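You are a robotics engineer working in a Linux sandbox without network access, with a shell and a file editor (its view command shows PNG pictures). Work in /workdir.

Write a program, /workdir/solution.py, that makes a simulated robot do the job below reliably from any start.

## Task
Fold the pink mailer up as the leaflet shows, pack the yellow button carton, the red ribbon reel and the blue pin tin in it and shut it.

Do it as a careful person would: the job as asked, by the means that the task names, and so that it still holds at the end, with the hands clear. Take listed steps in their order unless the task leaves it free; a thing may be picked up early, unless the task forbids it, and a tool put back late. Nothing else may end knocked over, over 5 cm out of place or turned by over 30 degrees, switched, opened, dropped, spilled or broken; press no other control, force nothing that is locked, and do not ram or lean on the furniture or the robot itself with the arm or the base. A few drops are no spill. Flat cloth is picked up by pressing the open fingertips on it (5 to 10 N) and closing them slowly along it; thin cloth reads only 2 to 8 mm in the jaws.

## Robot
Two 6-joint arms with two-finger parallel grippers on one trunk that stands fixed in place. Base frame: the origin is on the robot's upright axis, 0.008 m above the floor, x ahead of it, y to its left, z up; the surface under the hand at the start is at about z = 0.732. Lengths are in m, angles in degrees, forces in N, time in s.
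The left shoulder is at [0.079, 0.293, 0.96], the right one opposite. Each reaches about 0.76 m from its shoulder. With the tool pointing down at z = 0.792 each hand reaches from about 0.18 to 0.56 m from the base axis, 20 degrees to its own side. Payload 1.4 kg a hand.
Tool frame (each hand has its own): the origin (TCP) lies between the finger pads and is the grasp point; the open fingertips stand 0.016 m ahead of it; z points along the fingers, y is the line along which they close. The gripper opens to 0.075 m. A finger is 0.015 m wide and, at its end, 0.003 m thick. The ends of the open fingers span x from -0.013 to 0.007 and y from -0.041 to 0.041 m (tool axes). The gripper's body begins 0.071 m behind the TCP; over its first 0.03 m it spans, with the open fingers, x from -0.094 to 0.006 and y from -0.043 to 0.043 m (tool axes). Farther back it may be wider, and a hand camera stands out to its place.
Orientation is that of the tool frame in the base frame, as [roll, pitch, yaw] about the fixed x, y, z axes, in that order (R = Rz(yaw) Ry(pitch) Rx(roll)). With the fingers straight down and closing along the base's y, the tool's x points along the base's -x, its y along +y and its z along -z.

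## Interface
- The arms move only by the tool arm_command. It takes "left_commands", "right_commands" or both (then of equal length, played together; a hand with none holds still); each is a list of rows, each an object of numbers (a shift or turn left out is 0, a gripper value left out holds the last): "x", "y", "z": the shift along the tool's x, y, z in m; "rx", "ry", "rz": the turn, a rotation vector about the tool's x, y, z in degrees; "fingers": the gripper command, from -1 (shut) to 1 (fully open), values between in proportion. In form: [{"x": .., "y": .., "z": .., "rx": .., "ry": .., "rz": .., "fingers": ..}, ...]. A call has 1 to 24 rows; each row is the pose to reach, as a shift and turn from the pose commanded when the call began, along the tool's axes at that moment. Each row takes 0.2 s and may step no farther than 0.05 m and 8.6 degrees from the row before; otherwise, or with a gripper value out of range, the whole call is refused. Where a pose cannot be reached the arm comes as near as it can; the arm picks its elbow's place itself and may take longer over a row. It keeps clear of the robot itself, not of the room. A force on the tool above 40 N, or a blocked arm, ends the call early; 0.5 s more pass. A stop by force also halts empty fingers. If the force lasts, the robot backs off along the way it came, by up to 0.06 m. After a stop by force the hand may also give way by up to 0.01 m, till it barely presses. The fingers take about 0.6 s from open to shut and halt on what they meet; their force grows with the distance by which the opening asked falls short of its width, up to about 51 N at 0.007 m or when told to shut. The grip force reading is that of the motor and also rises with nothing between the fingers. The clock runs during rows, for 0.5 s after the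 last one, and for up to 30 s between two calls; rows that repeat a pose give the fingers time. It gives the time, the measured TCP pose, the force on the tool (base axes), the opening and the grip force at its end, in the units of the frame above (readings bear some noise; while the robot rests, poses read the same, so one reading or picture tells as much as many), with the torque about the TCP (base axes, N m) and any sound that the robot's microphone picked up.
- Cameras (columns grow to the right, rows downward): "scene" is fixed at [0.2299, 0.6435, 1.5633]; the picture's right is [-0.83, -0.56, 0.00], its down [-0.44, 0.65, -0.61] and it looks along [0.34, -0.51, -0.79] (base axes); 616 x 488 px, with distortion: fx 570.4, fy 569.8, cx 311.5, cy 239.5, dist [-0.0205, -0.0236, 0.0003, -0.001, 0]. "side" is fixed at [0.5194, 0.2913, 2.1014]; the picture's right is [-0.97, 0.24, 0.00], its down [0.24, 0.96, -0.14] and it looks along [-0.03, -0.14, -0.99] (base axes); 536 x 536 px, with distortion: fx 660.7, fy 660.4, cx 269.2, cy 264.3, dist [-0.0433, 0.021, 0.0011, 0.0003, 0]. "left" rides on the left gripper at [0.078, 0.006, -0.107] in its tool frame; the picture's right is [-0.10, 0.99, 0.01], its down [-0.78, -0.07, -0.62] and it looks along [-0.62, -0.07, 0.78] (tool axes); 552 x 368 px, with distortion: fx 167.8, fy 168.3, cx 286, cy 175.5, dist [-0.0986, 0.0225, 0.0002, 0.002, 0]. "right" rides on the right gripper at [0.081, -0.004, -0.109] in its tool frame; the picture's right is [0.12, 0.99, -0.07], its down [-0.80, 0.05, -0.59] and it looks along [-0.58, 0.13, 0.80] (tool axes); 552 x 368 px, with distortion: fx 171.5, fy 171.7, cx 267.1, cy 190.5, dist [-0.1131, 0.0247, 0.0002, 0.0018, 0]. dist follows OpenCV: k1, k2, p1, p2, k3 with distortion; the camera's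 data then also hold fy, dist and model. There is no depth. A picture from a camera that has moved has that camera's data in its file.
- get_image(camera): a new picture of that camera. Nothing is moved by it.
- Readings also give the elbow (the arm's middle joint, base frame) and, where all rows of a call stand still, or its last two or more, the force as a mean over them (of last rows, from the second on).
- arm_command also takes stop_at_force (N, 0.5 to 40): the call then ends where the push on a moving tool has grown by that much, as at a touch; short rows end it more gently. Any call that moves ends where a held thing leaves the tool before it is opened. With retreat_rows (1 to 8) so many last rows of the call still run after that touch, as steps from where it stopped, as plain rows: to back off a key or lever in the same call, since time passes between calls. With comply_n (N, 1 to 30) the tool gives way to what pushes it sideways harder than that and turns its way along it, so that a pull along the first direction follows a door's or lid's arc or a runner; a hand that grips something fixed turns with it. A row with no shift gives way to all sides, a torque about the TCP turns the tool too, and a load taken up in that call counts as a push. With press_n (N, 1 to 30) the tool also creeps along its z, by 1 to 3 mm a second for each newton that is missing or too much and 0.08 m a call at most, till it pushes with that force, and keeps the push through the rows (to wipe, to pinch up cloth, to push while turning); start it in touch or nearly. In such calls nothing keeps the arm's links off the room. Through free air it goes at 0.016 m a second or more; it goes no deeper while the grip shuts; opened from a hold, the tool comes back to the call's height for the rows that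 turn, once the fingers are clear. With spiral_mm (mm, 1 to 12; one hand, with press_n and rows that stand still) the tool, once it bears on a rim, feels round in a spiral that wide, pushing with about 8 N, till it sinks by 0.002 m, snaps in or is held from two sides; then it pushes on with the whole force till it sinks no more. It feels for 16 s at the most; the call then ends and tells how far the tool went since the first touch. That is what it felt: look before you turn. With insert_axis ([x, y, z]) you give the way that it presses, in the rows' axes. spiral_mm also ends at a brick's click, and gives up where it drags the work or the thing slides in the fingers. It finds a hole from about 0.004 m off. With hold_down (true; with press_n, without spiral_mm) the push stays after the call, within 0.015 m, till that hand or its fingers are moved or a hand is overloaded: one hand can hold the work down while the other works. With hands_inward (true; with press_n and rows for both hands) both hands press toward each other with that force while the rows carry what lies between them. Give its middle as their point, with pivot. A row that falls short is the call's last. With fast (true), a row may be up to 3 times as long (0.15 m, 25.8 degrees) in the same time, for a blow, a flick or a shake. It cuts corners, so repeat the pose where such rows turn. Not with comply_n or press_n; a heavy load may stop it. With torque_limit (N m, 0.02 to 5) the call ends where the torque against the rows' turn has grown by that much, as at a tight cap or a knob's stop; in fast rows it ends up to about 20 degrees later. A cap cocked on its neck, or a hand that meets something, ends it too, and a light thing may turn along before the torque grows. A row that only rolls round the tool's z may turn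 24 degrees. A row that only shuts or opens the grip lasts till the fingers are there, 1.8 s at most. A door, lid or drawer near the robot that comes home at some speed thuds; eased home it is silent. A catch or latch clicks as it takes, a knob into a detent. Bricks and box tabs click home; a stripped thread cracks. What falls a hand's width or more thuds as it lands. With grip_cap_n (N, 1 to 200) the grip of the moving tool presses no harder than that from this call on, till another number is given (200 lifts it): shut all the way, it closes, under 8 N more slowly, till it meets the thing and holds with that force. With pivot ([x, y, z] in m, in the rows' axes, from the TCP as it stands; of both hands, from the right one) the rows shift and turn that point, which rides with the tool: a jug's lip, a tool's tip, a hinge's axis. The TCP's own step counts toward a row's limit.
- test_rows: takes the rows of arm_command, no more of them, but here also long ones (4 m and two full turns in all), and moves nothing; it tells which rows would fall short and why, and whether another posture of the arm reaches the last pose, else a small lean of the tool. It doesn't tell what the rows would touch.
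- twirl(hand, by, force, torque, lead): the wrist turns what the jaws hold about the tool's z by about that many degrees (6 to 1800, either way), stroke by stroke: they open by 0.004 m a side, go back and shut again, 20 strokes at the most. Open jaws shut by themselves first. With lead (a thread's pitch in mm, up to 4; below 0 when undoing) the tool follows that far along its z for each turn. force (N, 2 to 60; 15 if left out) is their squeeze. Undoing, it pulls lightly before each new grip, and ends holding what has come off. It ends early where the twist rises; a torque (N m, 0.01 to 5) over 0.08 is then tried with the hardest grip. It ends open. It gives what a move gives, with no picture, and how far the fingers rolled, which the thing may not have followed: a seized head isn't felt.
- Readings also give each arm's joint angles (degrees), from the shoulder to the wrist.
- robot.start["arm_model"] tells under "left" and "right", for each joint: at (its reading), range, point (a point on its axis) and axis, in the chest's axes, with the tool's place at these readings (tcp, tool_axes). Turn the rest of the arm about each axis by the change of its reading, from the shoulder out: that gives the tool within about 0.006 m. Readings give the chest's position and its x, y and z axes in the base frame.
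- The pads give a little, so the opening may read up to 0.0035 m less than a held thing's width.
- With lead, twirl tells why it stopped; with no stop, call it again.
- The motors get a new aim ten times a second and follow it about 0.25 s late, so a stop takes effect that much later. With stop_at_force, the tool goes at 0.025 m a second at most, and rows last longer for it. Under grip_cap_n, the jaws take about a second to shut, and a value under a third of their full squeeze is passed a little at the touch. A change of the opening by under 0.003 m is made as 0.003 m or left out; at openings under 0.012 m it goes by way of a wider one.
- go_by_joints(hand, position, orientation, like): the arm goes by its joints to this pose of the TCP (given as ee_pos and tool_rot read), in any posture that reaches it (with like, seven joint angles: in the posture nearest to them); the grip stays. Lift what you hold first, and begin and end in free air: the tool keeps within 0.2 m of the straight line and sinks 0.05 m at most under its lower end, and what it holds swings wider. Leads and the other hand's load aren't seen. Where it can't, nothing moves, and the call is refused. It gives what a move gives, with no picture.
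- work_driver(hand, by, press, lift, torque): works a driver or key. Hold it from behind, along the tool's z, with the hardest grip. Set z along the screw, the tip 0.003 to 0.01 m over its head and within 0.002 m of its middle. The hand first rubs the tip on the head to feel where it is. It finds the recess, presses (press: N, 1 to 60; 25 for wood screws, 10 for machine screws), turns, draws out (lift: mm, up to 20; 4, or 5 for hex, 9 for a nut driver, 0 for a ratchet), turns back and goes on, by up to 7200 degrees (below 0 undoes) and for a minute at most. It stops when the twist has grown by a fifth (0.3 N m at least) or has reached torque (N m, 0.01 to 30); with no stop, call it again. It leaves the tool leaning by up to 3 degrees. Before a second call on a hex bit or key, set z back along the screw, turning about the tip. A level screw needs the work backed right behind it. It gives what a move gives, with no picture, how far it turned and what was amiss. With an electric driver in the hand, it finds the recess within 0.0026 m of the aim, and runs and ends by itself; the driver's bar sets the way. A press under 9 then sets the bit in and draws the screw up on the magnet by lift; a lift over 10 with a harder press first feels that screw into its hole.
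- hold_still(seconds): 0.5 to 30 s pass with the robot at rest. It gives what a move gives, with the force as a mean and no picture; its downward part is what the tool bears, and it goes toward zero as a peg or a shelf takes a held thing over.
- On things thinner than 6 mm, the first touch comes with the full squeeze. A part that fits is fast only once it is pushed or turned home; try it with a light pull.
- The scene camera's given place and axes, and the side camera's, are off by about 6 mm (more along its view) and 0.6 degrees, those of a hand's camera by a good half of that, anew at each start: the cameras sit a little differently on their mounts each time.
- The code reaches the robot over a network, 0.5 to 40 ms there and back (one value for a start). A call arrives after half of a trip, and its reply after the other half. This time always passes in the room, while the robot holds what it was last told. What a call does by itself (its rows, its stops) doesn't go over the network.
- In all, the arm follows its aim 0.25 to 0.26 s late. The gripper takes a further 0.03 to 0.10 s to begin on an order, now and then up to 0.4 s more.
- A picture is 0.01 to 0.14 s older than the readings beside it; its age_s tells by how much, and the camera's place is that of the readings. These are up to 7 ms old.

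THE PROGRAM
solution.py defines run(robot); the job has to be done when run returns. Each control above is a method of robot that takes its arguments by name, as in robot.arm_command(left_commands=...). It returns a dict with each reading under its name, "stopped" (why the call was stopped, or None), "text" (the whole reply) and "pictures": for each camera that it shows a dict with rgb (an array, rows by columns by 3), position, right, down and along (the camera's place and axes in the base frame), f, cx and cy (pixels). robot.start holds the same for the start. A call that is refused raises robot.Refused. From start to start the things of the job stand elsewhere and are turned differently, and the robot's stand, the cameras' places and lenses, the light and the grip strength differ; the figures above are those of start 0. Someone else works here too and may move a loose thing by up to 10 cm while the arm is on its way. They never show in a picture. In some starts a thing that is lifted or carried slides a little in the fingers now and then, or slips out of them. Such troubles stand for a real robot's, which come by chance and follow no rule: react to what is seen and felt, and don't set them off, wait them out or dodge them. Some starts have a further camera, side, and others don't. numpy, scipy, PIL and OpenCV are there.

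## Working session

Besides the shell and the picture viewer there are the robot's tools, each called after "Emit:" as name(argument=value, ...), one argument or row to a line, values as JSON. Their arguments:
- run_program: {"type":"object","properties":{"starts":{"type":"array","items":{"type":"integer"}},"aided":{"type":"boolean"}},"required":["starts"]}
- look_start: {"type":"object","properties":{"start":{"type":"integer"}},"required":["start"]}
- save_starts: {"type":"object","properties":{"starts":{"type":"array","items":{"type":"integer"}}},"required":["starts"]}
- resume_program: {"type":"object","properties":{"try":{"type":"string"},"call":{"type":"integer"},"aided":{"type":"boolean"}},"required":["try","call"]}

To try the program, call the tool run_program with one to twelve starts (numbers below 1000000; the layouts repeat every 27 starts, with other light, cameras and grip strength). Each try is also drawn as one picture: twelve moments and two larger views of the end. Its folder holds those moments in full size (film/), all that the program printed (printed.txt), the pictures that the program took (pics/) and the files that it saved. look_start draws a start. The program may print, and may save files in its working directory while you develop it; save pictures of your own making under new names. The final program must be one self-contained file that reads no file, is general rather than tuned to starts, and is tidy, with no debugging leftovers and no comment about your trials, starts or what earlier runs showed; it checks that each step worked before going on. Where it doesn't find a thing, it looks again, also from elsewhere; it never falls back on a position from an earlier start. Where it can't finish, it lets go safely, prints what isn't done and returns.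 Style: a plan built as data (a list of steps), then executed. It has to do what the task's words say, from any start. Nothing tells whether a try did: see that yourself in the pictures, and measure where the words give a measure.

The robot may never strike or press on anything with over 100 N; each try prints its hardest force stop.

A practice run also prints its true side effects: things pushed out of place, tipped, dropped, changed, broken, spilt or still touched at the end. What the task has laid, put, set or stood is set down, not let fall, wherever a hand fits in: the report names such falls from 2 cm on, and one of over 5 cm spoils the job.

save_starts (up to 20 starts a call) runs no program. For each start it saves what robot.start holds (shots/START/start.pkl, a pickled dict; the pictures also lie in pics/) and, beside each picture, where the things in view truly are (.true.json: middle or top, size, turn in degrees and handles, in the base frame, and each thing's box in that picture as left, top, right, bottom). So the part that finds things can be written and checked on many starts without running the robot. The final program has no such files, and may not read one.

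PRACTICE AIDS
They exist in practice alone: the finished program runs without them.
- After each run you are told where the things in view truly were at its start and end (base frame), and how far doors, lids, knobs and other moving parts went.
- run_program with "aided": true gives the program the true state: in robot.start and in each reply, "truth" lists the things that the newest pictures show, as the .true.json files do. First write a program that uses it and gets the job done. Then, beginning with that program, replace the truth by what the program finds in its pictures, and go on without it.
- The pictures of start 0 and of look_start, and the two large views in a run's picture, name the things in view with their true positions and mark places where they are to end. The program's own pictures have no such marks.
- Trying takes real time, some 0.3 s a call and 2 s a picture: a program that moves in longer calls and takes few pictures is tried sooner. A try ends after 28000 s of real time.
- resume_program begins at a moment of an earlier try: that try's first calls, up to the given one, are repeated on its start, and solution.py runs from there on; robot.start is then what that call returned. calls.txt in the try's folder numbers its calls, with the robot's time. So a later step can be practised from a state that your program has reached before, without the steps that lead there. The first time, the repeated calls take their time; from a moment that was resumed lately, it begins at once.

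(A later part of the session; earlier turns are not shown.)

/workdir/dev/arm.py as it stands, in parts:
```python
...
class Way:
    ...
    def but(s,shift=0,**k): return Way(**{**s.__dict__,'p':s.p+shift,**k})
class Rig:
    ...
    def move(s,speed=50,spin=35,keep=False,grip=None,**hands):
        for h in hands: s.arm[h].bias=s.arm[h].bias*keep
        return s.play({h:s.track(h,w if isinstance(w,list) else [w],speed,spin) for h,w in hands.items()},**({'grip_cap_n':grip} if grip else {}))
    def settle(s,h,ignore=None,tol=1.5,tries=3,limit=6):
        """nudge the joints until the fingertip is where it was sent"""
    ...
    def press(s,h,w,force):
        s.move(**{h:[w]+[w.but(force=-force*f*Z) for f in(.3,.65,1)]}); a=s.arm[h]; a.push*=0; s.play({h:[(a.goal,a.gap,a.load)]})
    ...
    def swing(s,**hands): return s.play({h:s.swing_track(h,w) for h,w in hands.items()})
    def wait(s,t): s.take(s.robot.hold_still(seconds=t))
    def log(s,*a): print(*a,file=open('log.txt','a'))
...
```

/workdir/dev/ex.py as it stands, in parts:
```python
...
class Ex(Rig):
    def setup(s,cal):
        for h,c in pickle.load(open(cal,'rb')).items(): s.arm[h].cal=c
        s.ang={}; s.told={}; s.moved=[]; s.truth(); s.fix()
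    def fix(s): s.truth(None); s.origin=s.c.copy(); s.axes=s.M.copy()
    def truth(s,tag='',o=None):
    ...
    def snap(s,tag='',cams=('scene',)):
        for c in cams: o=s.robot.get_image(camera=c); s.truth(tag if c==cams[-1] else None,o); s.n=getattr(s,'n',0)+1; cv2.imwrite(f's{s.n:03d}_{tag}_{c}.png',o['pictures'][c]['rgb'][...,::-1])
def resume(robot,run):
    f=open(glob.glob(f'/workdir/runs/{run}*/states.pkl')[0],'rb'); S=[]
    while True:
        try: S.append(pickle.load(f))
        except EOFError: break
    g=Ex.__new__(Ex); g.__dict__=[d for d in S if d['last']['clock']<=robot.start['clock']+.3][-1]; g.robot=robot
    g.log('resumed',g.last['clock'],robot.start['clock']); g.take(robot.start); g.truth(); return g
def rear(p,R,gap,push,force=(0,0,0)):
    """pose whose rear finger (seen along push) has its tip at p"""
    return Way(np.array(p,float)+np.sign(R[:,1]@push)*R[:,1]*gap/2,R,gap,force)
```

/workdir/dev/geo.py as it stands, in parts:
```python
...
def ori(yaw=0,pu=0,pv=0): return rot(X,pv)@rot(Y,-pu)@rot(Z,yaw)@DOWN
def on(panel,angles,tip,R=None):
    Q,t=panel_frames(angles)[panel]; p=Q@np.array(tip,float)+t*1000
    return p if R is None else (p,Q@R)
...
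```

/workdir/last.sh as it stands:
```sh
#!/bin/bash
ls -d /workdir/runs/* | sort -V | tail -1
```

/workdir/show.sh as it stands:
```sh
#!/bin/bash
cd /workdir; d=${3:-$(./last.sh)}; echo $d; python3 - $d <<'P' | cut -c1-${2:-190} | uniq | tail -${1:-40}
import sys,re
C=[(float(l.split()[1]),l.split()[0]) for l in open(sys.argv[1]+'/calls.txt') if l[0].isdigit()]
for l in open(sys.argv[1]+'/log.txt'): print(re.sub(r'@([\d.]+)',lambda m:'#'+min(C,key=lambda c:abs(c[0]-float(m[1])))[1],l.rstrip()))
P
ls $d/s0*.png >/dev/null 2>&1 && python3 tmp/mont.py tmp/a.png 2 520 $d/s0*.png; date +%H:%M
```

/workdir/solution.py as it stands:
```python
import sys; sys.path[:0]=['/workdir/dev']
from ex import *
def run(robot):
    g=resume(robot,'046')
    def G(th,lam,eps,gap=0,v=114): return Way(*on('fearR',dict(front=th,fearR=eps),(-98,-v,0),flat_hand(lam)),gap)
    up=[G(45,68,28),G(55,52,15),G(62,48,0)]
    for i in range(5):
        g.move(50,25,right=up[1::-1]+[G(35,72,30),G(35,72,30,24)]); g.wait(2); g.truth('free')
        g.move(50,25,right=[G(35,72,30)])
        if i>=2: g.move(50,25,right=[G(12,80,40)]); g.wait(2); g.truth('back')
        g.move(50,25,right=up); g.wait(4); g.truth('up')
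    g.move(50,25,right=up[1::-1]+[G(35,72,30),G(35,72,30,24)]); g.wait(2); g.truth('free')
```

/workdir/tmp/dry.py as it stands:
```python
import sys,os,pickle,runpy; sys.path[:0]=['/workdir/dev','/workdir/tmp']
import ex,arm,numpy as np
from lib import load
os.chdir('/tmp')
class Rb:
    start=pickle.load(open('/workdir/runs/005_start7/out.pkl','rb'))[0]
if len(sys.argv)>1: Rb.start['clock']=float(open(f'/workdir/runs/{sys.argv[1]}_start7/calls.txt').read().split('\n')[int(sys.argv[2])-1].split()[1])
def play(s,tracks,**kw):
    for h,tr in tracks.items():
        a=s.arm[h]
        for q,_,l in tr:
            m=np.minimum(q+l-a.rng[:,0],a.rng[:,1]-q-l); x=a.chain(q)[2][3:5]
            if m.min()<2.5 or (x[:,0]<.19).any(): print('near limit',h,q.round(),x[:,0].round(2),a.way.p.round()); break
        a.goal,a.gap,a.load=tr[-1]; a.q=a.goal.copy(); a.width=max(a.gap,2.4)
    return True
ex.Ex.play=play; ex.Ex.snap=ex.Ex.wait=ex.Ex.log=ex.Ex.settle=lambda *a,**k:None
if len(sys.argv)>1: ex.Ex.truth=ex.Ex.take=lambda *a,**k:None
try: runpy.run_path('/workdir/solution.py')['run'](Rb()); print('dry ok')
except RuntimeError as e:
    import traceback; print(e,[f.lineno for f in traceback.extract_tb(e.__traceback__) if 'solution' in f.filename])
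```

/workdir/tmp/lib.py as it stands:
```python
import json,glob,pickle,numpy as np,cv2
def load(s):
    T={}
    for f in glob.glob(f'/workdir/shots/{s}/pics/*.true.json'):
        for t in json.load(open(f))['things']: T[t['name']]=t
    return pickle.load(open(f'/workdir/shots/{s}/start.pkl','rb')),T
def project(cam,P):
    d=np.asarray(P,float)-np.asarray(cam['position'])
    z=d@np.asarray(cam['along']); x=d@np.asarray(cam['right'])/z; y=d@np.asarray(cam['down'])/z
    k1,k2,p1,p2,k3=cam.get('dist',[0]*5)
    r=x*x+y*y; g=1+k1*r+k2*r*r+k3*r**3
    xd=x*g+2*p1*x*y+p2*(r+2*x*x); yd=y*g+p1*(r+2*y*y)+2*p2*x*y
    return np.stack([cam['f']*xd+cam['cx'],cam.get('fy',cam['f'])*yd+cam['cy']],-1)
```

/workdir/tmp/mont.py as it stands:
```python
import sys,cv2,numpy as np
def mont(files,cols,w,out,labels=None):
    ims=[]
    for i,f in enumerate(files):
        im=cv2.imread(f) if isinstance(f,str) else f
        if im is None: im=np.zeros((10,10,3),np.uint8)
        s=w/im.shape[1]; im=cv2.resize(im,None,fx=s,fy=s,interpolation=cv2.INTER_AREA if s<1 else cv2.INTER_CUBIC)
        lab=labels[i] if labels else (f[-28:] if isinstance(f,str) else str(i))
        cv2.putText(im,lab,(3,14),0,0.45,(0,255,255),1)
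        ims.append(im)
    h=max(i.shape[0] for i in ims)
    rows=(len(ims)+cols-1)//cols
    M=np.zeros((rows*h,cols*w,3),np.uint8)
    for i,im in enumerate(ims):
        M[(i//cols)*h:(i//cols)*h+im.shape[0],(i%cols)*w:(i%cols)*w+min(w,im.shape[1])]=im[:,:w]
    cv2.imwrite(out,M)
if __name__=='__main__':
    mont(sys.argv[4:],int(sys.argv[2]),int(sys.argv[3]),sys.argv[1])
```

```bash
cd /workdir && ./show.sh 18
```

```text
/workdir/runs/048_start7
resumed 45.3 136.8
 #30 c -1,0,1 0,1 fearR=3 front=60 | r -80,-113,31 e-2,1,-3 F2,1,-0 g2
free #32 c -1,0,0 0,0 fearR=20 front=34 | r -84,-111,32 e-0,-0,-0 F2,0,-2 g24
up #35 c -2,0,2 0,1 fearR=3 front=60 | r -80,-114,31 e-2,-0,-4 F2,1,-1 g2
free #37 c -2,0,0 0,0 fearR=20 front=34 | r -85,-111,31 e-1,-1,-1 F1,-0,-2 g24
up #40 c -2,0,2 -1,1 fearR=3 front=60 | r -81,-114,30 e-4,-0,-4 F1,-1,1 g2
free #42 c -3,0,0 -1,0 fearR=20 front=34 | r -85,-112,31 e-1,-1,-1 F1,0,-3 g24
back #45 c -3,0,0 -1,0 fearR=40 front=15 | r -94,-109,28 e0,-0,5 F0,-2,2 g2
up #47 c -4,0,2 -2,1 fearR=5 front=60 | r -83,-115,28 e-5,-1,-6 F1,-1,1 g2
free #49 c -4,0,0 -2,0 fearR=22 front=34 | r -85,-111,32 e-1,0,-1 F2,-0,-2 g24
back #52 c -4,0,0 -2,0 fearR=40 front=15 | r -94,-108,28 e-0,0,5 F0,-1,-0 g3
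up #54 c -4,0,2 -2,1 fearR=5 front=60 | r -83,-116,27 e-5,-2,-7 F1,-2,0 g2
free #56 c -4,0,0 -2,0 fearR=20 front=34 | r -86,-112,30 e-2,-1,-3 F2,-0,-2 g24
back #59 c -4,0,0 -2,0 fearR=40 front=15 | r -95,-108,28 e-1,0,5 F1,-0,0 g3
up #61 c -5,0,2 -3,1 fearR=7 front=60 | r -84,-115,27 e-6,-1,-7 F1,-0,-0 g2
free #63 c -5,0,0 -3,0 fearR=22 front=34 | r -84,-112,30 e-0,-1,-2 F2,1,-2 g24
11:57
```

```bash
cd /workdir && cat runs/031_start7/solution.py; ./show.sh 60 170 runs/031_start7 | head -16
```

```text
import sys; sys.path[:0]=['/workdir/dev']
from ex import *
def run(robot):
    g=Ex(robot); g.setup('/workdir/tmp/cal7.pkl')
    def D(w,f=0,a=0,b=0): return dict(left=Way((0,125,w),ori(0,10,-15),0,(a,0,-f)),right=Way((0,-125,w),ori(0,10,15),0,(b,0,-f)))
    g.swing(**D(30)); g.move(**D(0)); g.move(**D(0,3)); g.truth('press')
    g.origin[:2]=.375,.094; g.axes=rot(Z,2)
    g.move(30,10,**D(0,3,2,1)); g.truth('drag')
    for h in g.arm: g.settle(h,Z,3); g.truth('settle')
    g.move(**D(0)); g.move(**D(30)); g.truth('up'); g.fix()
    P=lambda v,w,lean=25,gap=30,f=(0,0,0):rear((90,-v,w),ori(0,8,lean),gap,Y,f)
    L=Way((-15,142,0),ori(0,0,-35))
    g.swing(right=P(155,50),left=L.but(40*Z))
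    g.move(left=[L,L.but(force=-8*Z),L.but(force=-16*Z),L.but(force=-22*Z)]); g.truth('hold'); g.fix()
    for k in range(3):
        g.move(right=[P(152,12),P(150,-6),P(124,-6)])
        g.move(25,right=[P(124,6),P(122,14),P(119,22),P(115,30),P(110,36),P(104,42),P(100,47)]); g.truth('47')
        g.move(80,right=[P(130,45,30,50),P(152,22,40,50),P(150,6,45,50)]); g.truth('out')
        if g.ang.get('bearR',0)>15: break
    else: return
    def G(th,lam,eps,gap=0,v=108): return Way(*on('bearR',dict(back=th,bearR=eps),(103,-v,0),flat_hand(180-lam)),gap)
    g.move(30,grip=40,right=[P(130,7,45,50),P(113,7,45,40),G(0,98,45,5),G(0,98,45,0)]); g.truth('pinch')
    if g.arm['right'].width<1: return
    for a in((20,90,42),(45,75,32),(70,65,15),(90,62,2),(115,62,0)):
        g.move(50,25,right=G(*a).but(force=-3*Z*min(1,a[0]/70))); g.truth(str(a))
        if abs(g.yaw)>15: return
    g.snap('a',('scene','left'))
    for th,eps,gap in((130,-10,10),(142,-17,14),(152,-22,17),(160,-28,20)):
        p,N=on('back',dict(back=th),(105,-104,-2),np.eye(3)); R=G(th,62,eps).R
        g.move(50,25,right=rear(p,R,gap,-Z,N[:,2]*5)); g.truth(str(th))
    g.snap('b',('scene','left'))
runs/031_start7
 #1 c 348,94,741 11,0  |
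press #2 c 0,0,0 11,0  | l -1,126,1 e-1,1,1 F1,2,7 g0 r -1,-126,1 e-1,-1,1 F1,-2,7 g0
drag #4 c -9,0,0 7,0  | l -14,125,1 e-14,-0,1 F-4,0,7 g0 r 2,-127,3 e2,-2,3 F2,1,2 g0
settle #7 c 4,-0,0 3,0  | l 18,129,3 e18,4,3 F-0,1,-2 g0
settle #9 c 3,2,0 3,0  | r 2,-124,2 e2,1,2 F3,1,2 g0
up #11 c 2,2,0 2,0  | l 3,126,31 e3,1,1 F-0,-1,-2 g0 r 2,-123,31 e2,2,1 F-1,-0,-2 g0
hold #13 c 0,0,0 3,0  | l -17,144,-2 e-2,2,-2 F-0,3,27 g0
47 #15 c 1,-0,0 3,0 bearR=64 | r 93,-97,57 e3,-11,3 F1,-3,0 g31
out #16 c 1,-0,0 3,0 bearR=28 | r 87,-137,19 e-3,-5,-4 F1,1,0 g50
pinch #17 c 0,0,0 2,0 bearR=44 | r 103,-102,13 e-0,1,0 F-5,0,1 g2
(20, 90, 42) #18 c 1,-0,5 3,3 back=11 bearL=2 bearR=38 fearL=3 outerL=3 | r 99,-102,29 e3,2,3 F5,3,-1 g3
(45, 75, 32) #19 c 1,-0,5 3,3 back=34 bearR=31 | r 87,-104,41 e4,1,3 F5,3,0 g3
(70, 65, 15) #20 c 1,-0,2 3,1 back=66 bearR=14 outerL=1 | r 69,-108,43 e-0,-0,-0 F5,3,0 g2
(90, 62, 2) #21 c 1,-0,4 3,2 back=88 bearR=2 wingR=-9 | r 59,-107,48 e0,1,4 F4,0,1 g2
(115, 62, 0) #22 c 1,-0,5 3,2 bearL=-1 | r 41,-108,44 e0,0,4 F3,-2,1 g2
```

```bash
cd /workdir && ./show.sh 7 200 runs/031_start7
```

```text
runs/031_start7
(115, 62, 0) #22 c 1,-0,5 3,2 bearL=-1 | r 41,-108,44 e0,0,4 F3,-2,1 g2
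a #22 c 1,-0,5 3,2  | r 41,-108,44 e0,0,4 F3,-2,1 g2
130 #25 c 0,0,4 2,2 bearL=-3 bearR=3 outerR=-2 wingR=-12 | r 25,-113,32 e-2,-9,-1 F4,-7,4 g8
142 #26 c -3,0,2 1,1 outerR=-5 topR=2 | r 19,-115,25 e-1,-9,-0 F3,-11,8 g16
152 #27 c -5,1,0 0,0 bearR=-2 outerR=-0 wingR=-14 | r 16,-116,21 e0,-9,5 F1,-15,13 g16
160 #28 c -5,1,0 0,0 bearL=-6 bearR=-4 | r 18,-117,21 e4,-9,12 F1,-17,14 g19
b #28 c -5,1,0 0,0  | r 18,-117,21 e4,-9,12 F1,-17,14 g19
11:59
```

View /workdir/tmp/a.png

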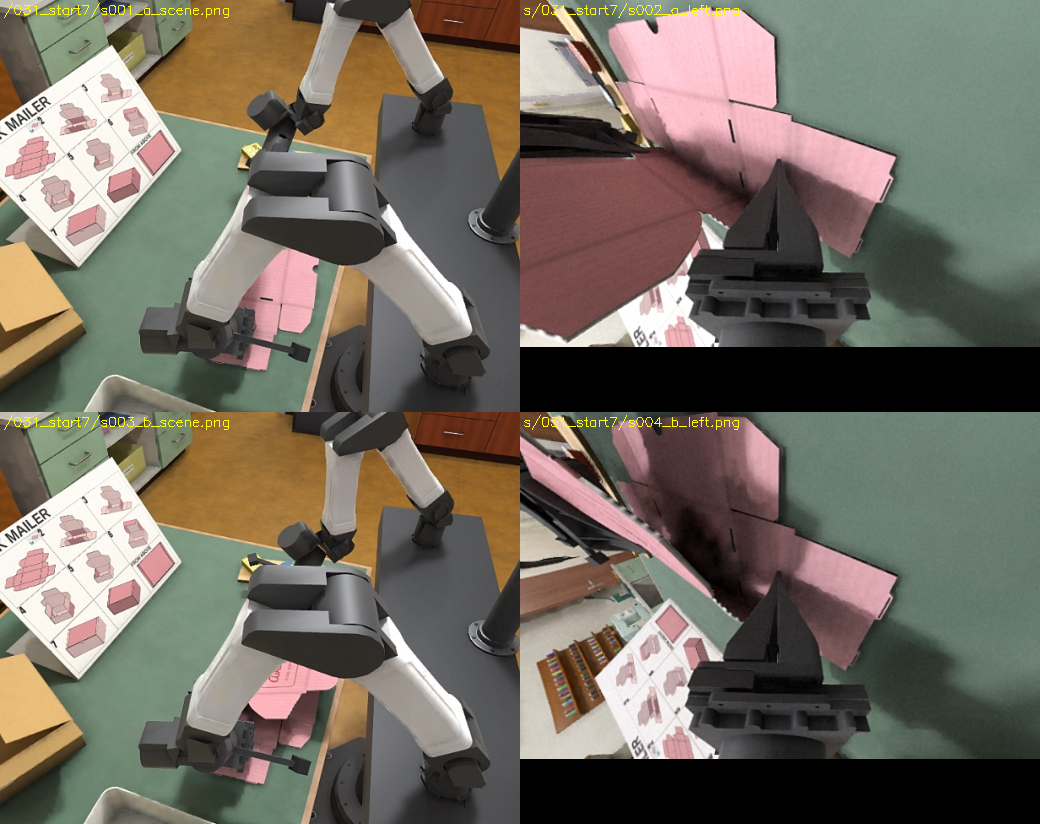

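```bash
cd /workdir && cat > solution.py <<'E'
import sys; sys.path[:0]=['/workdir/dev']
from ex import *
def run(robot):
    g=Ex(robot); g.setup('/workdir/tmp/cal7.pkl')
    def D(w,f=0,a=0,b=0): return dict(left=Way((0,125,w),ori(0,10,-15),0,(a,0,-f)),right=Way((0,-125,w),ori(0,10,15),0,(b,0,-f)))
    g.swing(**D(30)); g.move(**D(0)); g.move(**D(0,3)); g.truth('press')
    g.origin[:2]=.38,.105; g.axes=rot(Z,0)
    g.move(30,10,**D(0,3,2,1)); g.truth('drag')
    for h in g.arm: g.settle(h,Z,3)
    g.move(**D(0)); g.move(**D(30)); g.truth('up'); g.fix()
    L=Way((35,-15,1),ori(0,0,-35))
    P=lambda u,w,lean=6,gap=75,f=(0,0,0):rear((u,-25,w),rot(Y,-lean)@ori(90,0,30),gap,X,f)
    def A(th,r,lean=6,gap=75,fr=0,s=-1):
        p,N=on('front',dict(front=th),(-59-r,0,s),np.eye(3)); return P(p[0],p[2],lean,gap,N[:,2]*7*min(th,.35*th+6)/r+N[:,0]*fr)
    g.swing(right=P(-130,50),left=L.but(40*Z)); g.press('left',L,20); g.truth('hold'); g.fix()
    g.move(right=P(-128,8)); g.settle('right'); g.truth('over')
    g.move(20,right=[P(-127,-5)]); g.truth('down')
    g.move(20,right=[P(-121,-5,f=(f,0,0)) for f in(2,4,6)]); g.truth('push')
    for a in((0,62,6,75,6),(4,62,6,75,6),(10,62,6,75,6),(20,62,8,75,5),(35,62,12,60,4),(50,60,16,50,3),(65,54,20,40,2),(80,48,20,40,0),(100,46,20,40),(120,46,20,40),(135,46,20,40),(148,46,20,40)):
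        g.move(15 if a[0]<15 else 40,right=A(*a)); g.truth(str(a[0]))
        if abs(g.yaw)>12 or (a[0]>=20 and g.ang.get('front',99)<8): return
    g.settle('right'); g.wait(5); g.snap('b',('right',))
    g.move(right=[A(130,48,20,40),A(100,48,20,40),P(-75,50,20,50),P(-80,80,20,50)]); g.snap('c',('right',))
E
sed -i 's/if len(sys.argv)>1: ex.Ex.truth=ex.Ex.take=lambda \*a,\*\*k:None/class D(dict):\n    def get(s,k,d=None): return d\nex.Ex.ang=property(lambda s:D(s.__dict__.get("ang",{})),lambda s,v:None)\nif len(sys.argv)>1: ex.Ex.truth=ex.Ex.take=lambda *a,**k:None/' tmp/dry.py; python3 tmp/dry.py
```

```text
dry ok
```

Emit:
run_program(
  starts=[7],
  aided=true,
)

```text
start 7: the program ran to its end; ended at 29 s after 25 calls; force stops 0; side effects: notions mailer is still touched; picture: runs/049_start7/film.png
truly, at the start (base frame, m): pink mailer middle [0.348, 0.094, 0.741], turned -79.0 degrees; yellow button carton middle [0.457, -0.227, 0.757], turned 136.0 degrees; pink mailer inside top [0.352, 0.095, 0.742], turned -79.0 degrees; red ribbon reel middle [0.307, -0.225, 0.758], turned 7.0 degrees; blue pin tin middle [0.376, -0.238, 0.756], turned 52.0 degrees; pink mailer front wall middle [0.259, 0.077, 0.741], turned to 0.0 degrees (shut 90.0, open 0.0); pink mailer right front ear middle [0.283, -0.037, 0.741], turned to -0.0 degrees (shut 90.0, open 0.0); notions board middle [0.373, -0.232, 0.744], turned -87.0 degrees; pink mailer right outer wall middle [0.372, -0.028, 0.741], turned to -0.0 degrees (shut 90.0, open 0.0); pink mailer right wall top middle [0.379, -0.063, 0.741], turned to 0.0 degrees (shut 90.0, open 0.0); pink mailer right inner wall middle [0.385, -0.096, 0.741], turned to 0.0 degrees (shut 90.0,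 open 0.0); pink mailer left front ear middle [0.237, 0.191, 0.741], turned to -0.0 degrees (shut 90.0, open 0.0); pink mailer back wall middle [0.437, 0.112, 0.741], turned to -0.0 degrees (shut 90.0, open 0.0); pink mailer left outer wall middle [0.323, 0.217, 0.741], turned to -0.0 degrees (shut 90.0, open 0.0); pink mailer right back ear middle [0.458, -0.002, 0.741], turned to 0.0 degrees (shut 90.0, open 0.0); pink mailer left wall top middle [0.316, 0.251, 0.741], turned to 0.0 degrees (shut 90.0, open 0.0)
truly, at the end (base frame, m): pink mailer middle [0.37, 0.107, 0.741], turned -84.0 degrees; yellow button carton middle [0.457, -0.227, 0.757], turned 136.0 degrees; pink mailer inside top [0.374, 0.107, 0.742], turned -84.0 degrees; red ribbon reel middle [0.307, -0.225, 0.758], turned 7.0 degrees; blue pin tin middle [0.376, -0.238, 0.756], turned 52.0 degrees; pink mailer back wall middle [0.46, 0.116, 0.741], turned to 0.0 degrees (shut 90.0, open 0.0); pink mailer front wall middle [0.28, 0.098, 0.741], turned to 0.2 degrees (shut 90.0, open 0.0); pink mailer right front ear middle [0.293, -0.018, 0.741], turned to 0.0 degrees (shut 90.0, open 0.0); pink mailer right outer wall middle [0.382, -0.018, 0.741], turned to 0.0 degrees (shut 90.0, open 0.0); pink mailer right back ear middle [0.47, 0.0, 0.741], turned to 0.0 degrees (shut 90.0, open 0.0); pink mailer left outer wall middle [0.358, 0.231, 0.741], turned to 0.0 degrees (shut 90.0, open 0.0); pink mailer left back ear middle [0.447, 0.231, 0.741], turned to 0.0 degrees (shut 90.0, open 0.0); pink mailer lid middle [0.549, 0.125, 0.741], turned to -0.0 degrees (shut 90.0, open 0.0); pink mailer right wall top middle [0.386, -0.052, 0.741], turned to 0.1 degrees (shut 90.0, open 0.0); pink mailer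 left front ear middle [0.27, 0.214, 0.741], turned to 0.0 degrees (shut 90.0, open 0.0); pink mailer left wall top middle [0.354, 0.266, 0.741], turned to 0.1 degrees (shut 90.0, open 0.0)
truly, parts that move: pink mailer front wall turns from 90 (shut) to 0 (open) degrees: 0 at the start, 0 to 6.3 on the way, 0.2 at the end; pink mailer right front ear turns from 90 (shut) to 0 (open) degrees: -0 at the start, -0 to -0 on the way, 0 at the end; pink mailer right outer wall turns from 90 (shut) to 0 (open) degrees: -0 at the start, -0 to -0 on the way, 0 at the end; pink mailer right wall top turns from 90 (shut) to 0 (open) degrees: 0 at the start, 0 to 0.1 on the way, 0.1 at the end; pink mailer right inner wall turns from 90 (shut) to 0 (open) degrees: 0 at the start, 0 to 0 on the way, -0 at the end; pink mailer left front ear turns from 90 (shut) to 0 (open) degrees: -0 at the start, -0 to -0 on the way, 0 at the end; pink mailer back wall turns from 90 (shut) to 0 (open) degrees: -0 at the start, -0 to -0 on the way, 0 at the end; pink mailer left outer wall turns from 90 (shut) to 0 (open) degrees: -0 at the start, -0 to -0 on the way, 0 at the end
```

```bash
cd /workdir && ./show.sh 24
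```

```text
/workdir/runs/049_start7
 #1 c 348,94,741 11,0  |
press #3 c 0,0,0 11,0  | l -1,126,1 e-1,1,1 F1,2,7 g0 r -1,-126,2 e-1,-1,2 F1,-2,7 g0
drag #4 c -17,-6,0 6,0  | l -16,121,0 e-16,-4,0 F-4,-0,5 g0 r -3,-131,2 e-3,-6,2 F-3,-3,9 g0
up #12 c -11,2,0 5,0  | l 3,124,31 e3,-1,1 F0,-1,-2 g0 r 3,-121,33 e3,4,3 F-0,0,-2 g0
hold #15 c -0,-1,0 5,0  | l 30,-13,-3 e-5,2,-4 F-2,0,19 g0
over #19 c 0,0,0 5,0  | r -90,-22,13 e1,3,1 F-0,-0,0 g73
down #20 c 0,0,0 5,0  | r -88,-20,4 e2,5,5 F-0,-2,5 g73
push #21 c 0,0,0 5,0  | r -82,-21,4 e2,4,5 F-8,-5,5 g74
0 #22 c 0,0,0 5,0  | r -81,-22,4 e3,3,1 F-5,-0,-1 g73
4 #23 c 0,0,0 6,0 front=2 | r -81,-22,7 e3,3,-1 F-4,1,-3 g73
10 #24 c 0,0,0 6,0 front=6 | r -81,-21,12 e2,4,-2 F-5,1,-4 g74
20 #25 c 1,1,0 6,0 front=0 | r -54,-24,37 e27,1,11 F2,3,-0 g73
12:01
```

```bash
cd /workdir && cat > solution.py <<'E'
import sys; sys.path[:0]=['/workdir/dev']
from ex import *
def run(robot):
    g=resume(robot,'049')
    def tip():
        a=g.arm['right']; R=g.axes.T@a.tip()[1]; return g.tip('right')-np.sign(R[0,1])*R[:,1]*a.width/2
    for f,lean,side in((6,6,30),(11,6,30),(6,6,5),(11,6,5),(11,15,5),(11,25,5),(11,6,15),(16,6,15),(11,3,15)):
        P=lambda u,w,f=0:rear((u,-25,w),rot(Y,-lean)@ori(90,0,side),75,X,(f,0,0))
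        g.move(right=[P(-130,15),P(-128,6),P(-127,-5)])
        g.move(20,right=[P(-121,-5,f*k) for k in(.3,.7,1)]); t0=tip(); r=[]
        g.move(25,right=[P(-121,10,f)])
        for k in range(3):
            g.truth(None); r.append(np.r_[tip()[2]-t0[2],62*np.radians(g.ang.get('front',0))]); F=g.arm['right'].force
            if k<2: g.wait(1.5)
        g.log(f,lean,side,t0,*r,F,(g.c-g.origin)*1000,round(g.yaw,1))
        g.move(right=[P(-125,10),P(-135,15)]); g.fix()
E
python3 tmp/dry.py 049 19
```

```text
near limit right [ 71.  39. 100.  24. 107. -28.] [0.2 0.2] [-101.  -25.   31.]
dry ok
```

Emit:
resume_program(
  try="049_start7",
  call=19,
  aided=true,
)

```text
start 7: the program crashed; ended at 35 s after 9 calls; force stops 0; side effects: notions mailer is still touched; picture: runs/050_start7/film.png
truly, at the start (base frame, m): pink mailer middle [0.348, 0.094, 0.741], turned -79.0 degrees; yellow button carton middle [0.457, -0.227, 0.757], turned 136.0 degrees; pink mailer inside top [0.352, 0.095, 0.742], turned -79.0 degrees; red ribbon reel middle [0.307, -0.225, 0.758], turned 7.0 degrees; blue pin tin middle [0.376, -0.238, 0.756], turned 52.0 degrees; pink mailer front wall middle [0.259, 0.077, 0.741], turned to 0.0 degrees (shut 90.0, open 0.0); pink mailer right front ear middle [0.283, -0.037, 0.741], turned to -0.0 degrees (shut 90.0, open 0.0); notions board middle [0.373, -0.232, 0.744], turned -87.0 degrees; pink mailer right outer wall middle [0.372, -0.028, 0.741], turned to -0.0 degrees (shut 90.0, open 0.0); pink mailer right wall top middle [0.379, -0.063, 0.741], turned to 0.0 degrees (shut 90.0, open 0.0); pink mailer right inner wall middle [0.385, -0.096, 0.741], turned to 0.0 degrees (shut 90.0, open 0.0); pink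 mailer left front ear middle [0.237, 0.191, 0.741], turned to -0.0 degrees (shut 90.0, open 0.0); pink mailer back wall middle [0.437, 0.112, 0.741], turned to -0.0 degrees (shut 90.0, open 0.0); pink mailer left outer wall middle [0.323, 0.217, 0.741], turned to -0.0 degrees (shut 90.0, open 0.0); pink mailer right back ear middle [0.458, -0.002, 0.741], turned to 0.0 degrees (shut 90.0, open 0.0); pink mailer left wall top middle [0.316, 0.251, 0.741], turned to 0.0 degrees (shut 90.0, open 0.0)
truly, at the end (base frame, m): pink mailer middle [0.382, 0.111, 0.741], turned -82.0 degrees; yellow button carton middle [0.457, -0.227, 0.757], turned 136.0 degrees; pink mailer inside top [0.386, 0.112, 0.742], turned -82.0 degrees; red ribbon reel middle [0.307, -0.225, 0.758], turned 7.0 degrees; blue pin tin middle [0.376, -0.238, 0.756], turned 52.0 degrees; pink mailer back wall middle [0.472, 0.124, 0.741], turned to 0.0 degrees (shut 90.0, open 0.0); pink mailer front wall middle [0.293, 0.099, 0.741], turned to 0.5 degrees (shut 90.0, open 0.0); pink mailer right front ear middle [0.31, -0.016, 0.741], turned to 0.0 degrees (shut 90.0, open 0.0); pink mailer right outer wall middle [0.4, -0.012, 0.741], turned to 0.1 degrees (shut 90.0, open 0.0); pink mailer right back ear middle [0.487, 0.009, 0.741], turned to 0.0 degrees (shut 90.0, open 0.0); pink mailer left outer wall middle [0.365, 0.235, 0.741], turned to 0.1 degrees (shut 90.0, open 0.0); pink mailer left back ear middle [0.455, 0.239, 0.741], turned to 0.0 degrees (shut 90.0, open 0.0); pink mailer right wall top middle [0.405, -0.047, 0.741], turned to 0.1 degrees (shut 90.0, open 0.0); pink mailer lid middle [0.56, 0.136, 0.741], turned to -0.0 degrees (shut 90.0, open 0.0); pink mailer left front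 ear middle [0.278, 0.214, 0.741], turned to 0.0 degrees (shut 90.0, open 0.0); pink mailer left wall top middle [0.36, 0.27, 0.741], turned to 0.1 degrees (shut 90.0, open 0.0)
truly, parts that move: pink mailer front wall turns from 90 (shut) to 0 (open) degrees: 0 at the start, 0 to 6.6 on the way, 0.5 at the end; pink mailer right front ear turns from 90 (shut) to 0 (open) degrees: -0 at the start, -0 to -0 on the way, 0 at the end; pink mailer right outer wall turns from 90 (shut) to 0 (open) degrees: -0 at the start, -0 to 0.1 on the way, 0.1 at the end; pink mailer right wall top turns from 90 (shut) to 0 (open) degrees: 0 at the start, 0 to 0.1 on the way, 0.1 at the end; pink mailer right inner wall turns from 90 (shut) to 0 (open) degrees: 0 at the start, 0 to 0 on the way, -0 at the end; pink mailer left front ear turns from 90 (shut) to 0 (open) degrees: -0 at the start, -0 to -0 on the way, 0 at the end; pink mailer back wall turns from 90 (shut) to 0 (open) degrees: -0 at the start, -0 to -0 on the way, 0 at the end; pink mailer left outer wall turns from 90 (shut) to 0 (open) degrees: -0 at the start, -0 to 0.1 on the way, 0.1 at the end
Traceback (most recent call last):
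  File "solution.py", line 11, in run
    g.move(25,right=[P(-121,10,f)])
    ~~~~~~^^^^^^^^^^^^^^^^^^^^^^^^^
  File "/workdir/dev/arm.py", line 109, in move
    return s.play({h:s.track(h,w if isinstance(w,list) else [w],speed,spin) for h,w in hands.items()},**({'grip_cap_n':grip} if grip else {}))
           ~~~~~~^^^^^^^^^^^^^^^^^^^^^^^^^^^^^^^^^^^^^^^^^^^^^^^^^^^^^^^^^^^^^^^^^^^^^^^^^^^^^^^^^^^^^^^^^^^^^^^^^^^^^^^^^^^^^^^^^^^^^^^^^^^^^
  File "/workdir/dev/ex.py", line 25, in play
    if (not r and 'stop_at_force' not in kw) or any('out of reach' in k for k in s.last): s.truth('ABORT'); raise RuntimeError('abort')
                                                                                                            ^^^^^^^^^^^^^^^^^^^^^^^^^^^
RuntimeError: abort
```

```bash
cd /workdir && ./show.sh 10
```

```text
/workdir/runs/050_start7
resumed 22.1 22.1
 #19 c 0,0,0 5,0  | r -90,-22,13 e1,3,1 F-0,-1,-1 g73
6 6 30 [-117.9  -20.9    0.1] [8.5 6.9] [8.5 7. ] [8.5 7.1] [-4.4  0.3 -4.6] [0. 0. 0.] 6.0
EXTRA {'stopped in row 3 (right hand)': 'the arm was blocked; the commanded pose is now the measured one'}
STOPPED stopped in row 3 (right hand): the arm was blocked; the commanded pose is now the measured one
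ABORT #28 c 13,4,0 8,0  | r -38,-17,38 e0,0,0 F-0,-1,2 g73
12:03
```

```bash
cd /workdir && cat > tmp/st.py <<'E'
import sys,pickle,glob; sys.path[:0]=['/workdir/dev']
from ex import *
def states(run):
    f=open(glob.glob(f'/workdir/runs/{run}*/states.pkl')[0],'rb'); S=[]
    while True:
        try: S.append(pickle.load(f))
        except EOFError: return S
E
python3 - <<'E'
import sys; sys.path[:0]=['/workdir/tmp']
from st import *
np.set_printoptions(precision=2)
for r,sl in(('048',slice(3,11)),('031',slice(14,22)),('049',slice(-8,None))):
  for d in states(r)[sl]:
    o=d['last']; t={t['name'][12:]:t['now'] for t in o['truth'] if 'now' in t}
    print(r,o['clock'],t.get('front wall'),t.get('back wall'),o['right_wrist_force'],o['right_torque'])
E
```

```text
048 155.0 33.7 -0.0 [1.6, -0.9, -1.9] [-0.01, 0.13, 0.0]
048 159.8 33.7 -0.0 [1.8, 0.0, -0.4] [0.01, 0.12, -0.08]
048 162.5 59.4 -0.0 [3.1, -1.6, 0.1] [0.27, -0.12, 0.29]
048 170.6 33.7 -0.0 [1.9, -0.5, -2.0] [0.0, 0.09, 0.0]
048 175.3 33.1 -0.0 [2.3, 0.8, 0.3] [0.07, 0.09, -0.04]
048 176.9 15.7 -0.0 [1.3, -1.6, 2.2] [0.01, 0.13, -0.57]
048 183.1 59.7 -0.1 [1.5, -1.8, -1.3] [0.19, -0.11, 0.31]
048 191.0 34.0 -0.0 [2.4, -0.4, -3.1] [0.01, 0.13, 0.01]
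031 22.1 None -0.0 [0.9, -2.6, 0.4] [-0.08, -0.03, 0.04]
031 23.6 None -0.0 [0.8, 0.9, 0.4] [-0.03, 0.06, 0.03]
031 27.5 None -0.0 [-5.2, 0.1, 0.9] [0.03, -0.09, -0.18]
031 28.9 None 11.0 [4.8, 3.0, -1.4] [0.16, 0.22, -0.87]
031 30.4 None 34.4 [4.7, 2.9, 0.1] [0.45, 0.38, -0.76]
031 32.1 None 66.2 [4.5, 2.9, 0.1] [0.41, 0.2, -0.27]
031 33.6 None 87.8 [3.6, 0.3, 0.7] [0.75, 0.21, -0.19]
031 35.4 None None [3.6, -2.0, 0.9] [0.97, 0.2, 0.24]
049 21.4 0.0 -0.0 [1.3, 0.8, -1.2] [0.05, -0.01, -0.06]
049 22.1 0.0 -0.0 [-0.4, -0.2, 0.1] [-0.09, -0.01, -0.01]
049 23.4 0.0 -0.0 [-0.2, -1.7, 5.4] [-0.14, 0.11, -0.01]
049 24.8 0.0 -0.0 [-7.8, -5.2, 4.6] [0.01, 0.22, -0.02]
049 25.7 0.0 0.0 [-5.1, -0.6, -1.3] [0.06, 0.18, 0.05]
049 26.8 2.0 0.0 [-4.2, 0.2, -3.0] [0.06, 0.11, -0.02]
049 27.9 6.3 0.0 [-5.2, 0.4, -3.8] [0.12, 0.05, -0.02]
049 28.9 0.2 0.0 [2.0, 2.9, -0.5] [-0.02, 0.1, -0.04]
```

```bash
cd /workdir && cat > solution.py <<'E'
import sys; sys.path[:0]=['/workdir/dev']
from ex import *
def run(robot):
    g=resume(robot,'049'); L=g.arm['left'].way
    def tip():
        a=g.arm['right']; R=g.axes.T@a.tip()[1]; return g.tip('right')-np.sign(R[0,1])*R[:,1]*a.width/2
    for f,lean,side in((6,6,30),(9,6,30),(9,15,30),(9,6,15)):
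        P=lambda u,w,f=0:rear((u,-25,w),rot(Y,-lean)@ori(90,0,side),75,X,(f,0,0))
        g.move(right=[P(-130,15),P(-128,6),P(-127,-5)])
        g.move(20,right=[P(-121,-5,f*k) for k in(.3,.7,1)],left=[L.but(force=(-(f-5)*k,0,-20)) for k in(.3,.7,1)]); t0=tip(); g.log(f,lean,side,t0)
        for w in(10,14,18,22,27,33,40):
            g.move(25,right=[P(-59-np.sqrt(62**2-w*w),w,f)]); g.truth(None)
            g.log(w,tip(),round(62*np.sin(np.radians(g.ang.get('front',0))),1),g.arm['right'].force,g.last['right_torque'],(g.c-g.origin)*1000,g.tilt)
            if g.ang.get('front',99)<4: break
        else: return
        g.move(right=[P(-110,25),P(-135,15)],left=L); g.fix()
E
python3 tmp/dry.py 049 19
```

```text
dry ok
```

Emit:
resume_program(
  try="049_start7",
  call=19,
  aided=true,
)

```text
start 7: the program ran to its end; ended at 46 s after 23 calls; force stops 0; side effects: notions mailer is still touched; notions mailer front is still touched; picture: runs/051_start7/film.png
truly, at the start (base frame, m): pink mailer middle [0.348, 0.094, 0.741], turned -79.0 degrees; yellow button carton middle [0.457, -0.227, 0.757], turned 136.0 degrees; pink mailer inside top [0.352, 0.095, 0.742], turned -79.0 degrees; red ribbon reel middle [0.307, -0.225, 0.758], turned 7.0 degrees; blue pin tin middle [0.376, -0.238, 0.756], turned 52.0 degrees; pink mailer front wall middle [0.259, 0.077, 0.741], turned to 0.0 degrees (shut 90.0, open 0.0); pink mailer right front ear middle [0.283, -0.037, 0.741], turned to -0.0 degrees (shut 90.0, open 0.0); notions board middle [0.373, -0.232, 0.744], turned -87.0 degrees; pink mailer right outer wall middle [0.372, -0.028, 0.741], turned to -0.0 degrees (shut 90.0, open 0.0); pink mailer right wall top middle [0.379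, -0.063, 0.741], turned to 0.0 degrees (shut 90.0, open 0.0); pink mailer right inner wall middle [0.385, -0.096, 0.741], turned to 0.0 degrees (shut 90.0, open 0.0); pink mailer left front ear middle [0.237, 0.191, 0.741], turned to -0.0 degrees (shut 90.0, open 0.0); pink mailer back wall middle [0.437, 0.112, 0.741], turned to -0.0 degrees (shut 90.0, open 0.0); pink mailer left outer wall middle [0.323, 0.217, 0.741], turned to -0.0 degrees (shut 90.0, open 0.0); pink mailer right back ear middle [0.458, -0.002, 0.741], turned to 0.0 degrees (shut 90.0, open 0.0); pink mailer left wall top middle [0.316, 0.251, 0.741], turned to 0.0 degrees (shut 90.0, open 0.0)
truly, at the end (base frame, m): pink mailer middle [0.371, 0.107, 0.741], turned -84.0 degrees; yellow button carton middle [0.457, -0.227, 0.757], turned 136.0 degrees; pink mailer inside top [0.375, 0.107, 0.742], turned -84.0 degrees; red ribbon reel middle [0.307, -0.225, 0.758], turned 7.0 degrees; blue pin tin middle [0.376, -0.238, 0.756], turned 52.0 degrees; pink mailer front wall middle [0.292, 0.098, 0.765], turned to 49.1 degrees (shut 90.0, open 0.0); pink mailer back wall middle [0.461, 0.116, 0.741], turned to 0.0 degrees (shut 90.0, open 0.0); pink mailer right front ear middle [0.305, -0.017, 0.764], turned to 0.0 degrees (shut 90.0, open 0.0); pink mailer right outer wall middle [0.384, -0.018, 0.741], turned to 0.1 degrees (shut 90.0, open 0.0); pink mailer right back ear middle [0.472, 0.001, 0.741], turned to 0.0 degrees (shut 90.0, open 0.0); pink mailer left outer wall middle [0.358, 0.231, 0.741], turned to 0.0 degrees (shut 90.0, open 0.0); pink mailer left back ear middle [0.448, 0.232, 0.741], turned to 0.0 degrees (shut 90.0, open 0.0); pink mailer lid middle [0.55, 0.126, 0.741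], turned to -0.0 degrees (shut 90.0, open 0.0); pink mailer left front ear middle [0.281, 0.214, 0.764], turned to 0.0 degrees (shut 90.0, open 0.0); pink mailer right wall top middle [0.388, -0.052, 0.741], turned to 0.1 degrees (shut 90.0, open 0.0); pink mailer left wall top middle [0.354, 0.266, 0.741], turned to 0.1 degrees (shut 90.0, open 0.0)
truly, parts that move: pink mailer front wall turns from 90 (shut) to 0 (open) degrees: 0 at the start, 0 to 49.1 on the way, 49.1 at the end; pink mailer right front ear turns from 90 (shut) to 0 (open) degrees: -0 at the start, -0 to -0 on the way, 0 at the end; pink mailer right outer wall turns from 90 (shut) to 0 (open) degrees: -0 at the start, -0 to 0.1 on the way, 0.1 at the end; pink mailer right wall top turns from 90 (shut) to 0 (open) degrees: 0 at the start, 0 to 0.1 on the way, 0.1 at the end; pink mailer right inner wall turns from 90 (shut) to 0 (open) degrees: 0 at the start, 0 to 0 on the way, 0 at the end; pink mailer left front ear turns from 90 (shut) to 0 (open) degrees: -0 at the start, -0 to -0 on the way, 0 at the end; pink mailer back wall turns from 90 (shut) to 0 (open) degrees: -0 at the start, -0 to 0.1 on the way, 0 at the end; pink mailer left outer wall turns from 90 (shut) to 0 (open) degrees: -0 at the start, -0 to -0 on the way, 0 at the end
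```

```bash
cd /workdir && ./show.sh 30
```

```text
/workdir/runs/051_start7
resumed 22.1 22.1
 #19 c 0,0,0 5,0  | r -90,-22,13 e1,3,1 F-0,-1,-1 g73
6 6 30 [-118.3  -20.3    0.4]
10 [-117.3  -20.3    9.2] 7.1 [-5.4 -0.2 -3.8] [0.05, 0.05, -0.01] [0. 0. 0.] 0
14 [-82.3 -18.4  24.9] 0.3 [ 0.1  0.8 -1.2] [-0.01, 0.08, 0.01] [0. 0. 0.] 0
9 6 30 [-117.7  -25.6    0.5]
10 [-116.5  -25.4    7.1] 6.2 [-7.9 -0.6 -3.5] [0.06, 0.15, 0.02] [0. 0. 0.] 0
14 [-116.7  -25.7   10. ] 9.2 [-7.9  0.3 -3.5] [0.08, 0.16, 0.02] [0. 0. 0.] 0
18 [-115.9  -25.3   12.9] 11.9 [-8.1 -0.7 -5.1] [0.1, 0.09, 0.02] [0. 0. 0.] 0
22 [-115.3  -25.8   15.3] 14.3 [-8.9 -0.8 -5.1] [0.13, 0.1, -0.03] [0. 0. 0.] 0
27 [-114.   -25.7   20.9] 19.7 [-9.  -0.5 -4.1] [0.05, 0.1, 0.04] [0. 0. 0.] 0
33 [-48.8 -12.8  61.3] 3.6 [ 0.8  0.3 -0.4] [-0.04, 0.12, -0.02] [2. 1. 0.] 0
9 15 30 [-117.6  -23.8    0.8]
10 [-116.7  -24.     8.4] 10.2 [-8.4 -2.4 -3.1] [0.07, 0.18, 0.04] [0. 0. 0.] 0
14 [-116.1  -23.9   12.1] 13.7 [-7.5 -1.1 -3.5] [0.08, 0.18, 0.0] [0. 0. 0.] 0
18 [-114.8  -24.1   15.7] 17.1 [-7.2 -0.9 -3.4] [0.07, 0.17, 0.03] [0. 0. 0.] 0
22 [-113.9  -24.    18.8] 20.3 [-7.5 -0.1 -3.8] [0.1, 0.12, 0.01] [0. 0. 0.] 0
27 [-111.7  -24.    24.9] 26.5 [-8.3  0.3 -3.5] [0.07, 0.09, 0.02] [0. 0. 0.] 0
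33 [-107.7  -23.7   31.7] 32.8 [-8.8 -1.  -3.8] [0.07, 0.15, 0.02] [0. 0. 0.] 0
40 [-97.4 -23.1  45.6] 46.6 [-8.2 -1.4  0. ] [0.01, 0.22, 0.07] [0. 0. 0.] 0
12:05
```

```bash
cd /workdir && tail -2 runs/051_start7/calls.txt | cut -c1-100; cat > solution.py <<'E'
import sys; sys.path[:0]=['/workdir/dev']
from ex import *
def run(robot):
    g=resume(robot,'051'); L=g.arm['left'].way
    P=lambda u,w,lean=6,gap=75,f=(0,0,0):rear((u,-25,w),rot(Y,-lean)@ori(90,0,30),gap,X,f)
    def A(th,r,lean=6,gap=75,fr=0,s=-1,M=300):
        p,N=on('front',dict(front=th),(-59-r,0,s),np.eye(3)); return P(p[0],p[2],lean,gap,N[:,2]*M/r+N[:,0]*fr)
    for a in((55,58,18,60,6),(65,52,20,50,4),(80,48,20,40,2),(100,46,20,40),(120,46,20,40),(135,46,20,40),(145,46,20,40)):
        g.move(40,right=A(*a)); g.truth(str(a[0]))
        if abs(g.yaw)>14: return
    g.settle('right'); g.wait(5); g.snap('b',('right',))
    g.move(right=[A(130,46,20,40,M=200),A(100,46,20,40,M=50),P(-75,46,20,50),P(-80,80,20,50)],left=L.but(force=-20*Z)); g.snap('c',('right',))
E
python3 tmp/dry.py 051 42
```

```text
41 45.2 s arm_command
42 46.2 s arm_command
dry ok
```

Emit:
resume_program(
  try="051_start7",
  call=42,
  aided=true,
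)

```text
start 7: the program ran to its end; ended at 64 s after 14 calls; force stops 0; side effects: notions mailer is still touched; picture: runs/052_start7/film.png
truly, at the start (base frame, m): pink mailer middle [0.348, 0.094, 0.741], turned -79.0 degrees; yellow button carton middle [0.457, -0.227, 0.757], turned 136.0 degrees; pink mailer inside top [0.352, 0.095, 0.742], turned -79.0 degrees; red ribbon reel middle [0.307, -0.225, 0.758], turned 7.0 degrees; blue pin tin middle [0.376, -0.238, 0.756], turned 52.0 degrees; pink mailer front wall middle [0.259, 0.077, 0.741], turned to 0.0 degrees (shut 90.0, open 0.0); pink mailer right front ear middle [0.283, -0.037, 0.741], turned to -0.0 degrees (shut 90.0, open 0.0); notions board middle [0.373, -0.232, 0.744], turned -87.0 degrees; pink mailer right outer wall middle [0.372, -0.028, 0.741], turned to -0.0 degrees (shut 90.0, open 0.0); pink mailer right wall top middle [0.379, -0.063, 0.741], turned to 0.0 degrees (shut 90.0, open 0.0); pink mailer right inner wall middle [0.385, -0.096, 0.741], turned to 0.0 degrees (shut 90.0, open 0.0); pink mailer left front ear middle [0.237, 0.191, 0.741], turned to -0.0 degrees (shut 90.0, open 0.0); pink mailer back wall middle [0.437, 0.112, 0.741], turned to -0.0 degrees (shut 90.0, open 0.0); pink mailer left outer wall middle [0.323, 0.217, 0.741], turned to -0.0 degrees (shut 90.0, open 0.0); pink mailer right back ear middle [0.458, -0.002, 0.741], turned to 0.0 degrees (shut 90.0, open 0.0); pink mailer left wall top middle [0.316, 0.251, 0.741], turned to 0.0 degrees (shut 90.0, open 0.0)
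truly, at the end (base frame, m): pink mailer middle [0.371, 0.107, 0.741], turned -84.0 degrees; yellow button carton middle [0.457, -0.227, 0.757], turned 136.0 degrees; pink mailer inside top [0.375, 0.107, 0.742], turned -84.0 degrees; red ribbon reel middle [0.307, -0.225, 0.758], turned 7.0 degrees; blue pin tin middle [0.376, -0.238, 0.756], turned 52.0 degrees; pink mailer back wall middle [0.461, 0.116, 0.741], turned to 0.0 degrees (shut 90.0, open 0.0); pink mailer front wall middle [0.311, 0.1, 0.772], turned to 86.7 degrees (shut 90.0, open 0.0); pink mailer right front ear middle [0.317, -0.015, 0.771], turned to -12.9 degrees (shut 90.0, open 0.0); pink mailer right outer wall middle [0.384, -0.017, 0.741], turned to 0.0 degrees (shut 90.0, open 0.0); pink mailer right back ear middle [0.472, 0.001, 0.741], turned to 0.0 degrees (shut 90.0, open 0.0); pink mailer left outer wall middle [0.358, 0.231, 0.741], turned to -0.0 degrees (shut 90.0, open 0.0); pink mailer left back ear middle [0.448, 0.232, 0.741], turned to 0.0 degrees (shut 90.0, open 0.0); pink mailer lid middle [0.55, 0.126, 0.741], turned to -0.0 degrees (shut 90.0, open 0.0); pink mailer left front ear middle [0.293, 0.215, 0.771], turned to -12.9 degrees (shut 90.0, open 0.0); pink mailer right wall top middle [0.388, -0.052, 0.741], turned to 0.1 degrees (shut 90.0, open 0.0); pink mailer left wall top middle [0.354, 0.266, 0.741], turned to 0.1 degrees (shut 90.0, open 0.0)
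truly, parts that move: pink mailer front wall turns from 90 (shut) to 0 (open) degrees: 0 at the start, 0 to 147 on the way, 86.7 at the end; pink mailer right front ear turns from 90 (shut) to 0 (open) degrees: -0 at the start, -27.9 to -0 on the way, -12.9 at the end; pink mailer right outer wall turns from 90 (shut) to 0 (open) degrees: -0 at the start, -0 to 0.1 on the way, 0 at the end; pink mailer right wall top turns from 90 (shut) to 0 (open) degrees: 0 at the start, 0 to 0.1 on the way, 0.1 at the end; pink mailer right inner wall turns from 90 (shut) to 0 (open) degrees: 0 at the start, 0 to 0 on the way, 0 at the end; pink mailer left front ear turns from 90 (shut) to 0 (open) degrees: -0 at the start, -27.9 to -0 on the way, -12.9 at the end; pink mailer back wall turns from 90 (shut) to 0 (open) degrees: -0 at the start, -0 to 0.1 on the way, 0 at the end; pink mailer left outer wall turns from 90 (shut) to 0 (open) degrees: -0 at the start, -0 to -0 on the way, -0 at the end
```

```bash
cd /workdir && ./show.sh 30
```

```text
/workdir/runs/052_start7
resumed 46.2 46.2
 #42 c 0,0,0 6,0 front=49 | r -62,-24,56 e8,1,6 F-7,-2,-1 g74
55 #43 c 0,0,0 6,0 front=78 | r -42,-26,65 e23,-1,8 F-1,3,-1 g60
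65 #44 c 0,0,0 6,0 front=88 | r -38,-26,65 e21,-1,10 F-3,-0,2 g50
80 #45 c 0,0,0 6,0 front=102 | r -30,-26,63 e20,-1,9 F-6,-3,1 g40
100 #46 c 0,0,0 6,0 front=120 | r -11,-25,63 e22,0,11 F-4,-3,1 g40
120 #47 c 0,0,0 6,0 front=134 | r 1,-25,55 e19,-0,7 F-5,-1,2 g40
135 #48 c 0,0,0 6,0 fearL=-7 fearR=-7 front=139 | r 4,-26,49 e13,-0,9 F-6,-3,8 g40
145 #49 c 0,0,0 6,0 fearL=-19 fearR=-19 front=144 | r 7,-25,44 e10,-0,10 F-7,-4,10 g40
b #53 c 0,0,0 6,0 fearL=-28 fearR=-28 front=147 | r 2,-22,38 e5,3,4 F0,-2,12 g39
c #55 c 0,0,0 6,0 fearL=-13 fearR=-13 front=87 | l 29,-14,-3 e-6,1,-4 F-3,-1,22 g0 r -54,-24,91 e2,1,2 F0,-1,-1 g50
12:08
```

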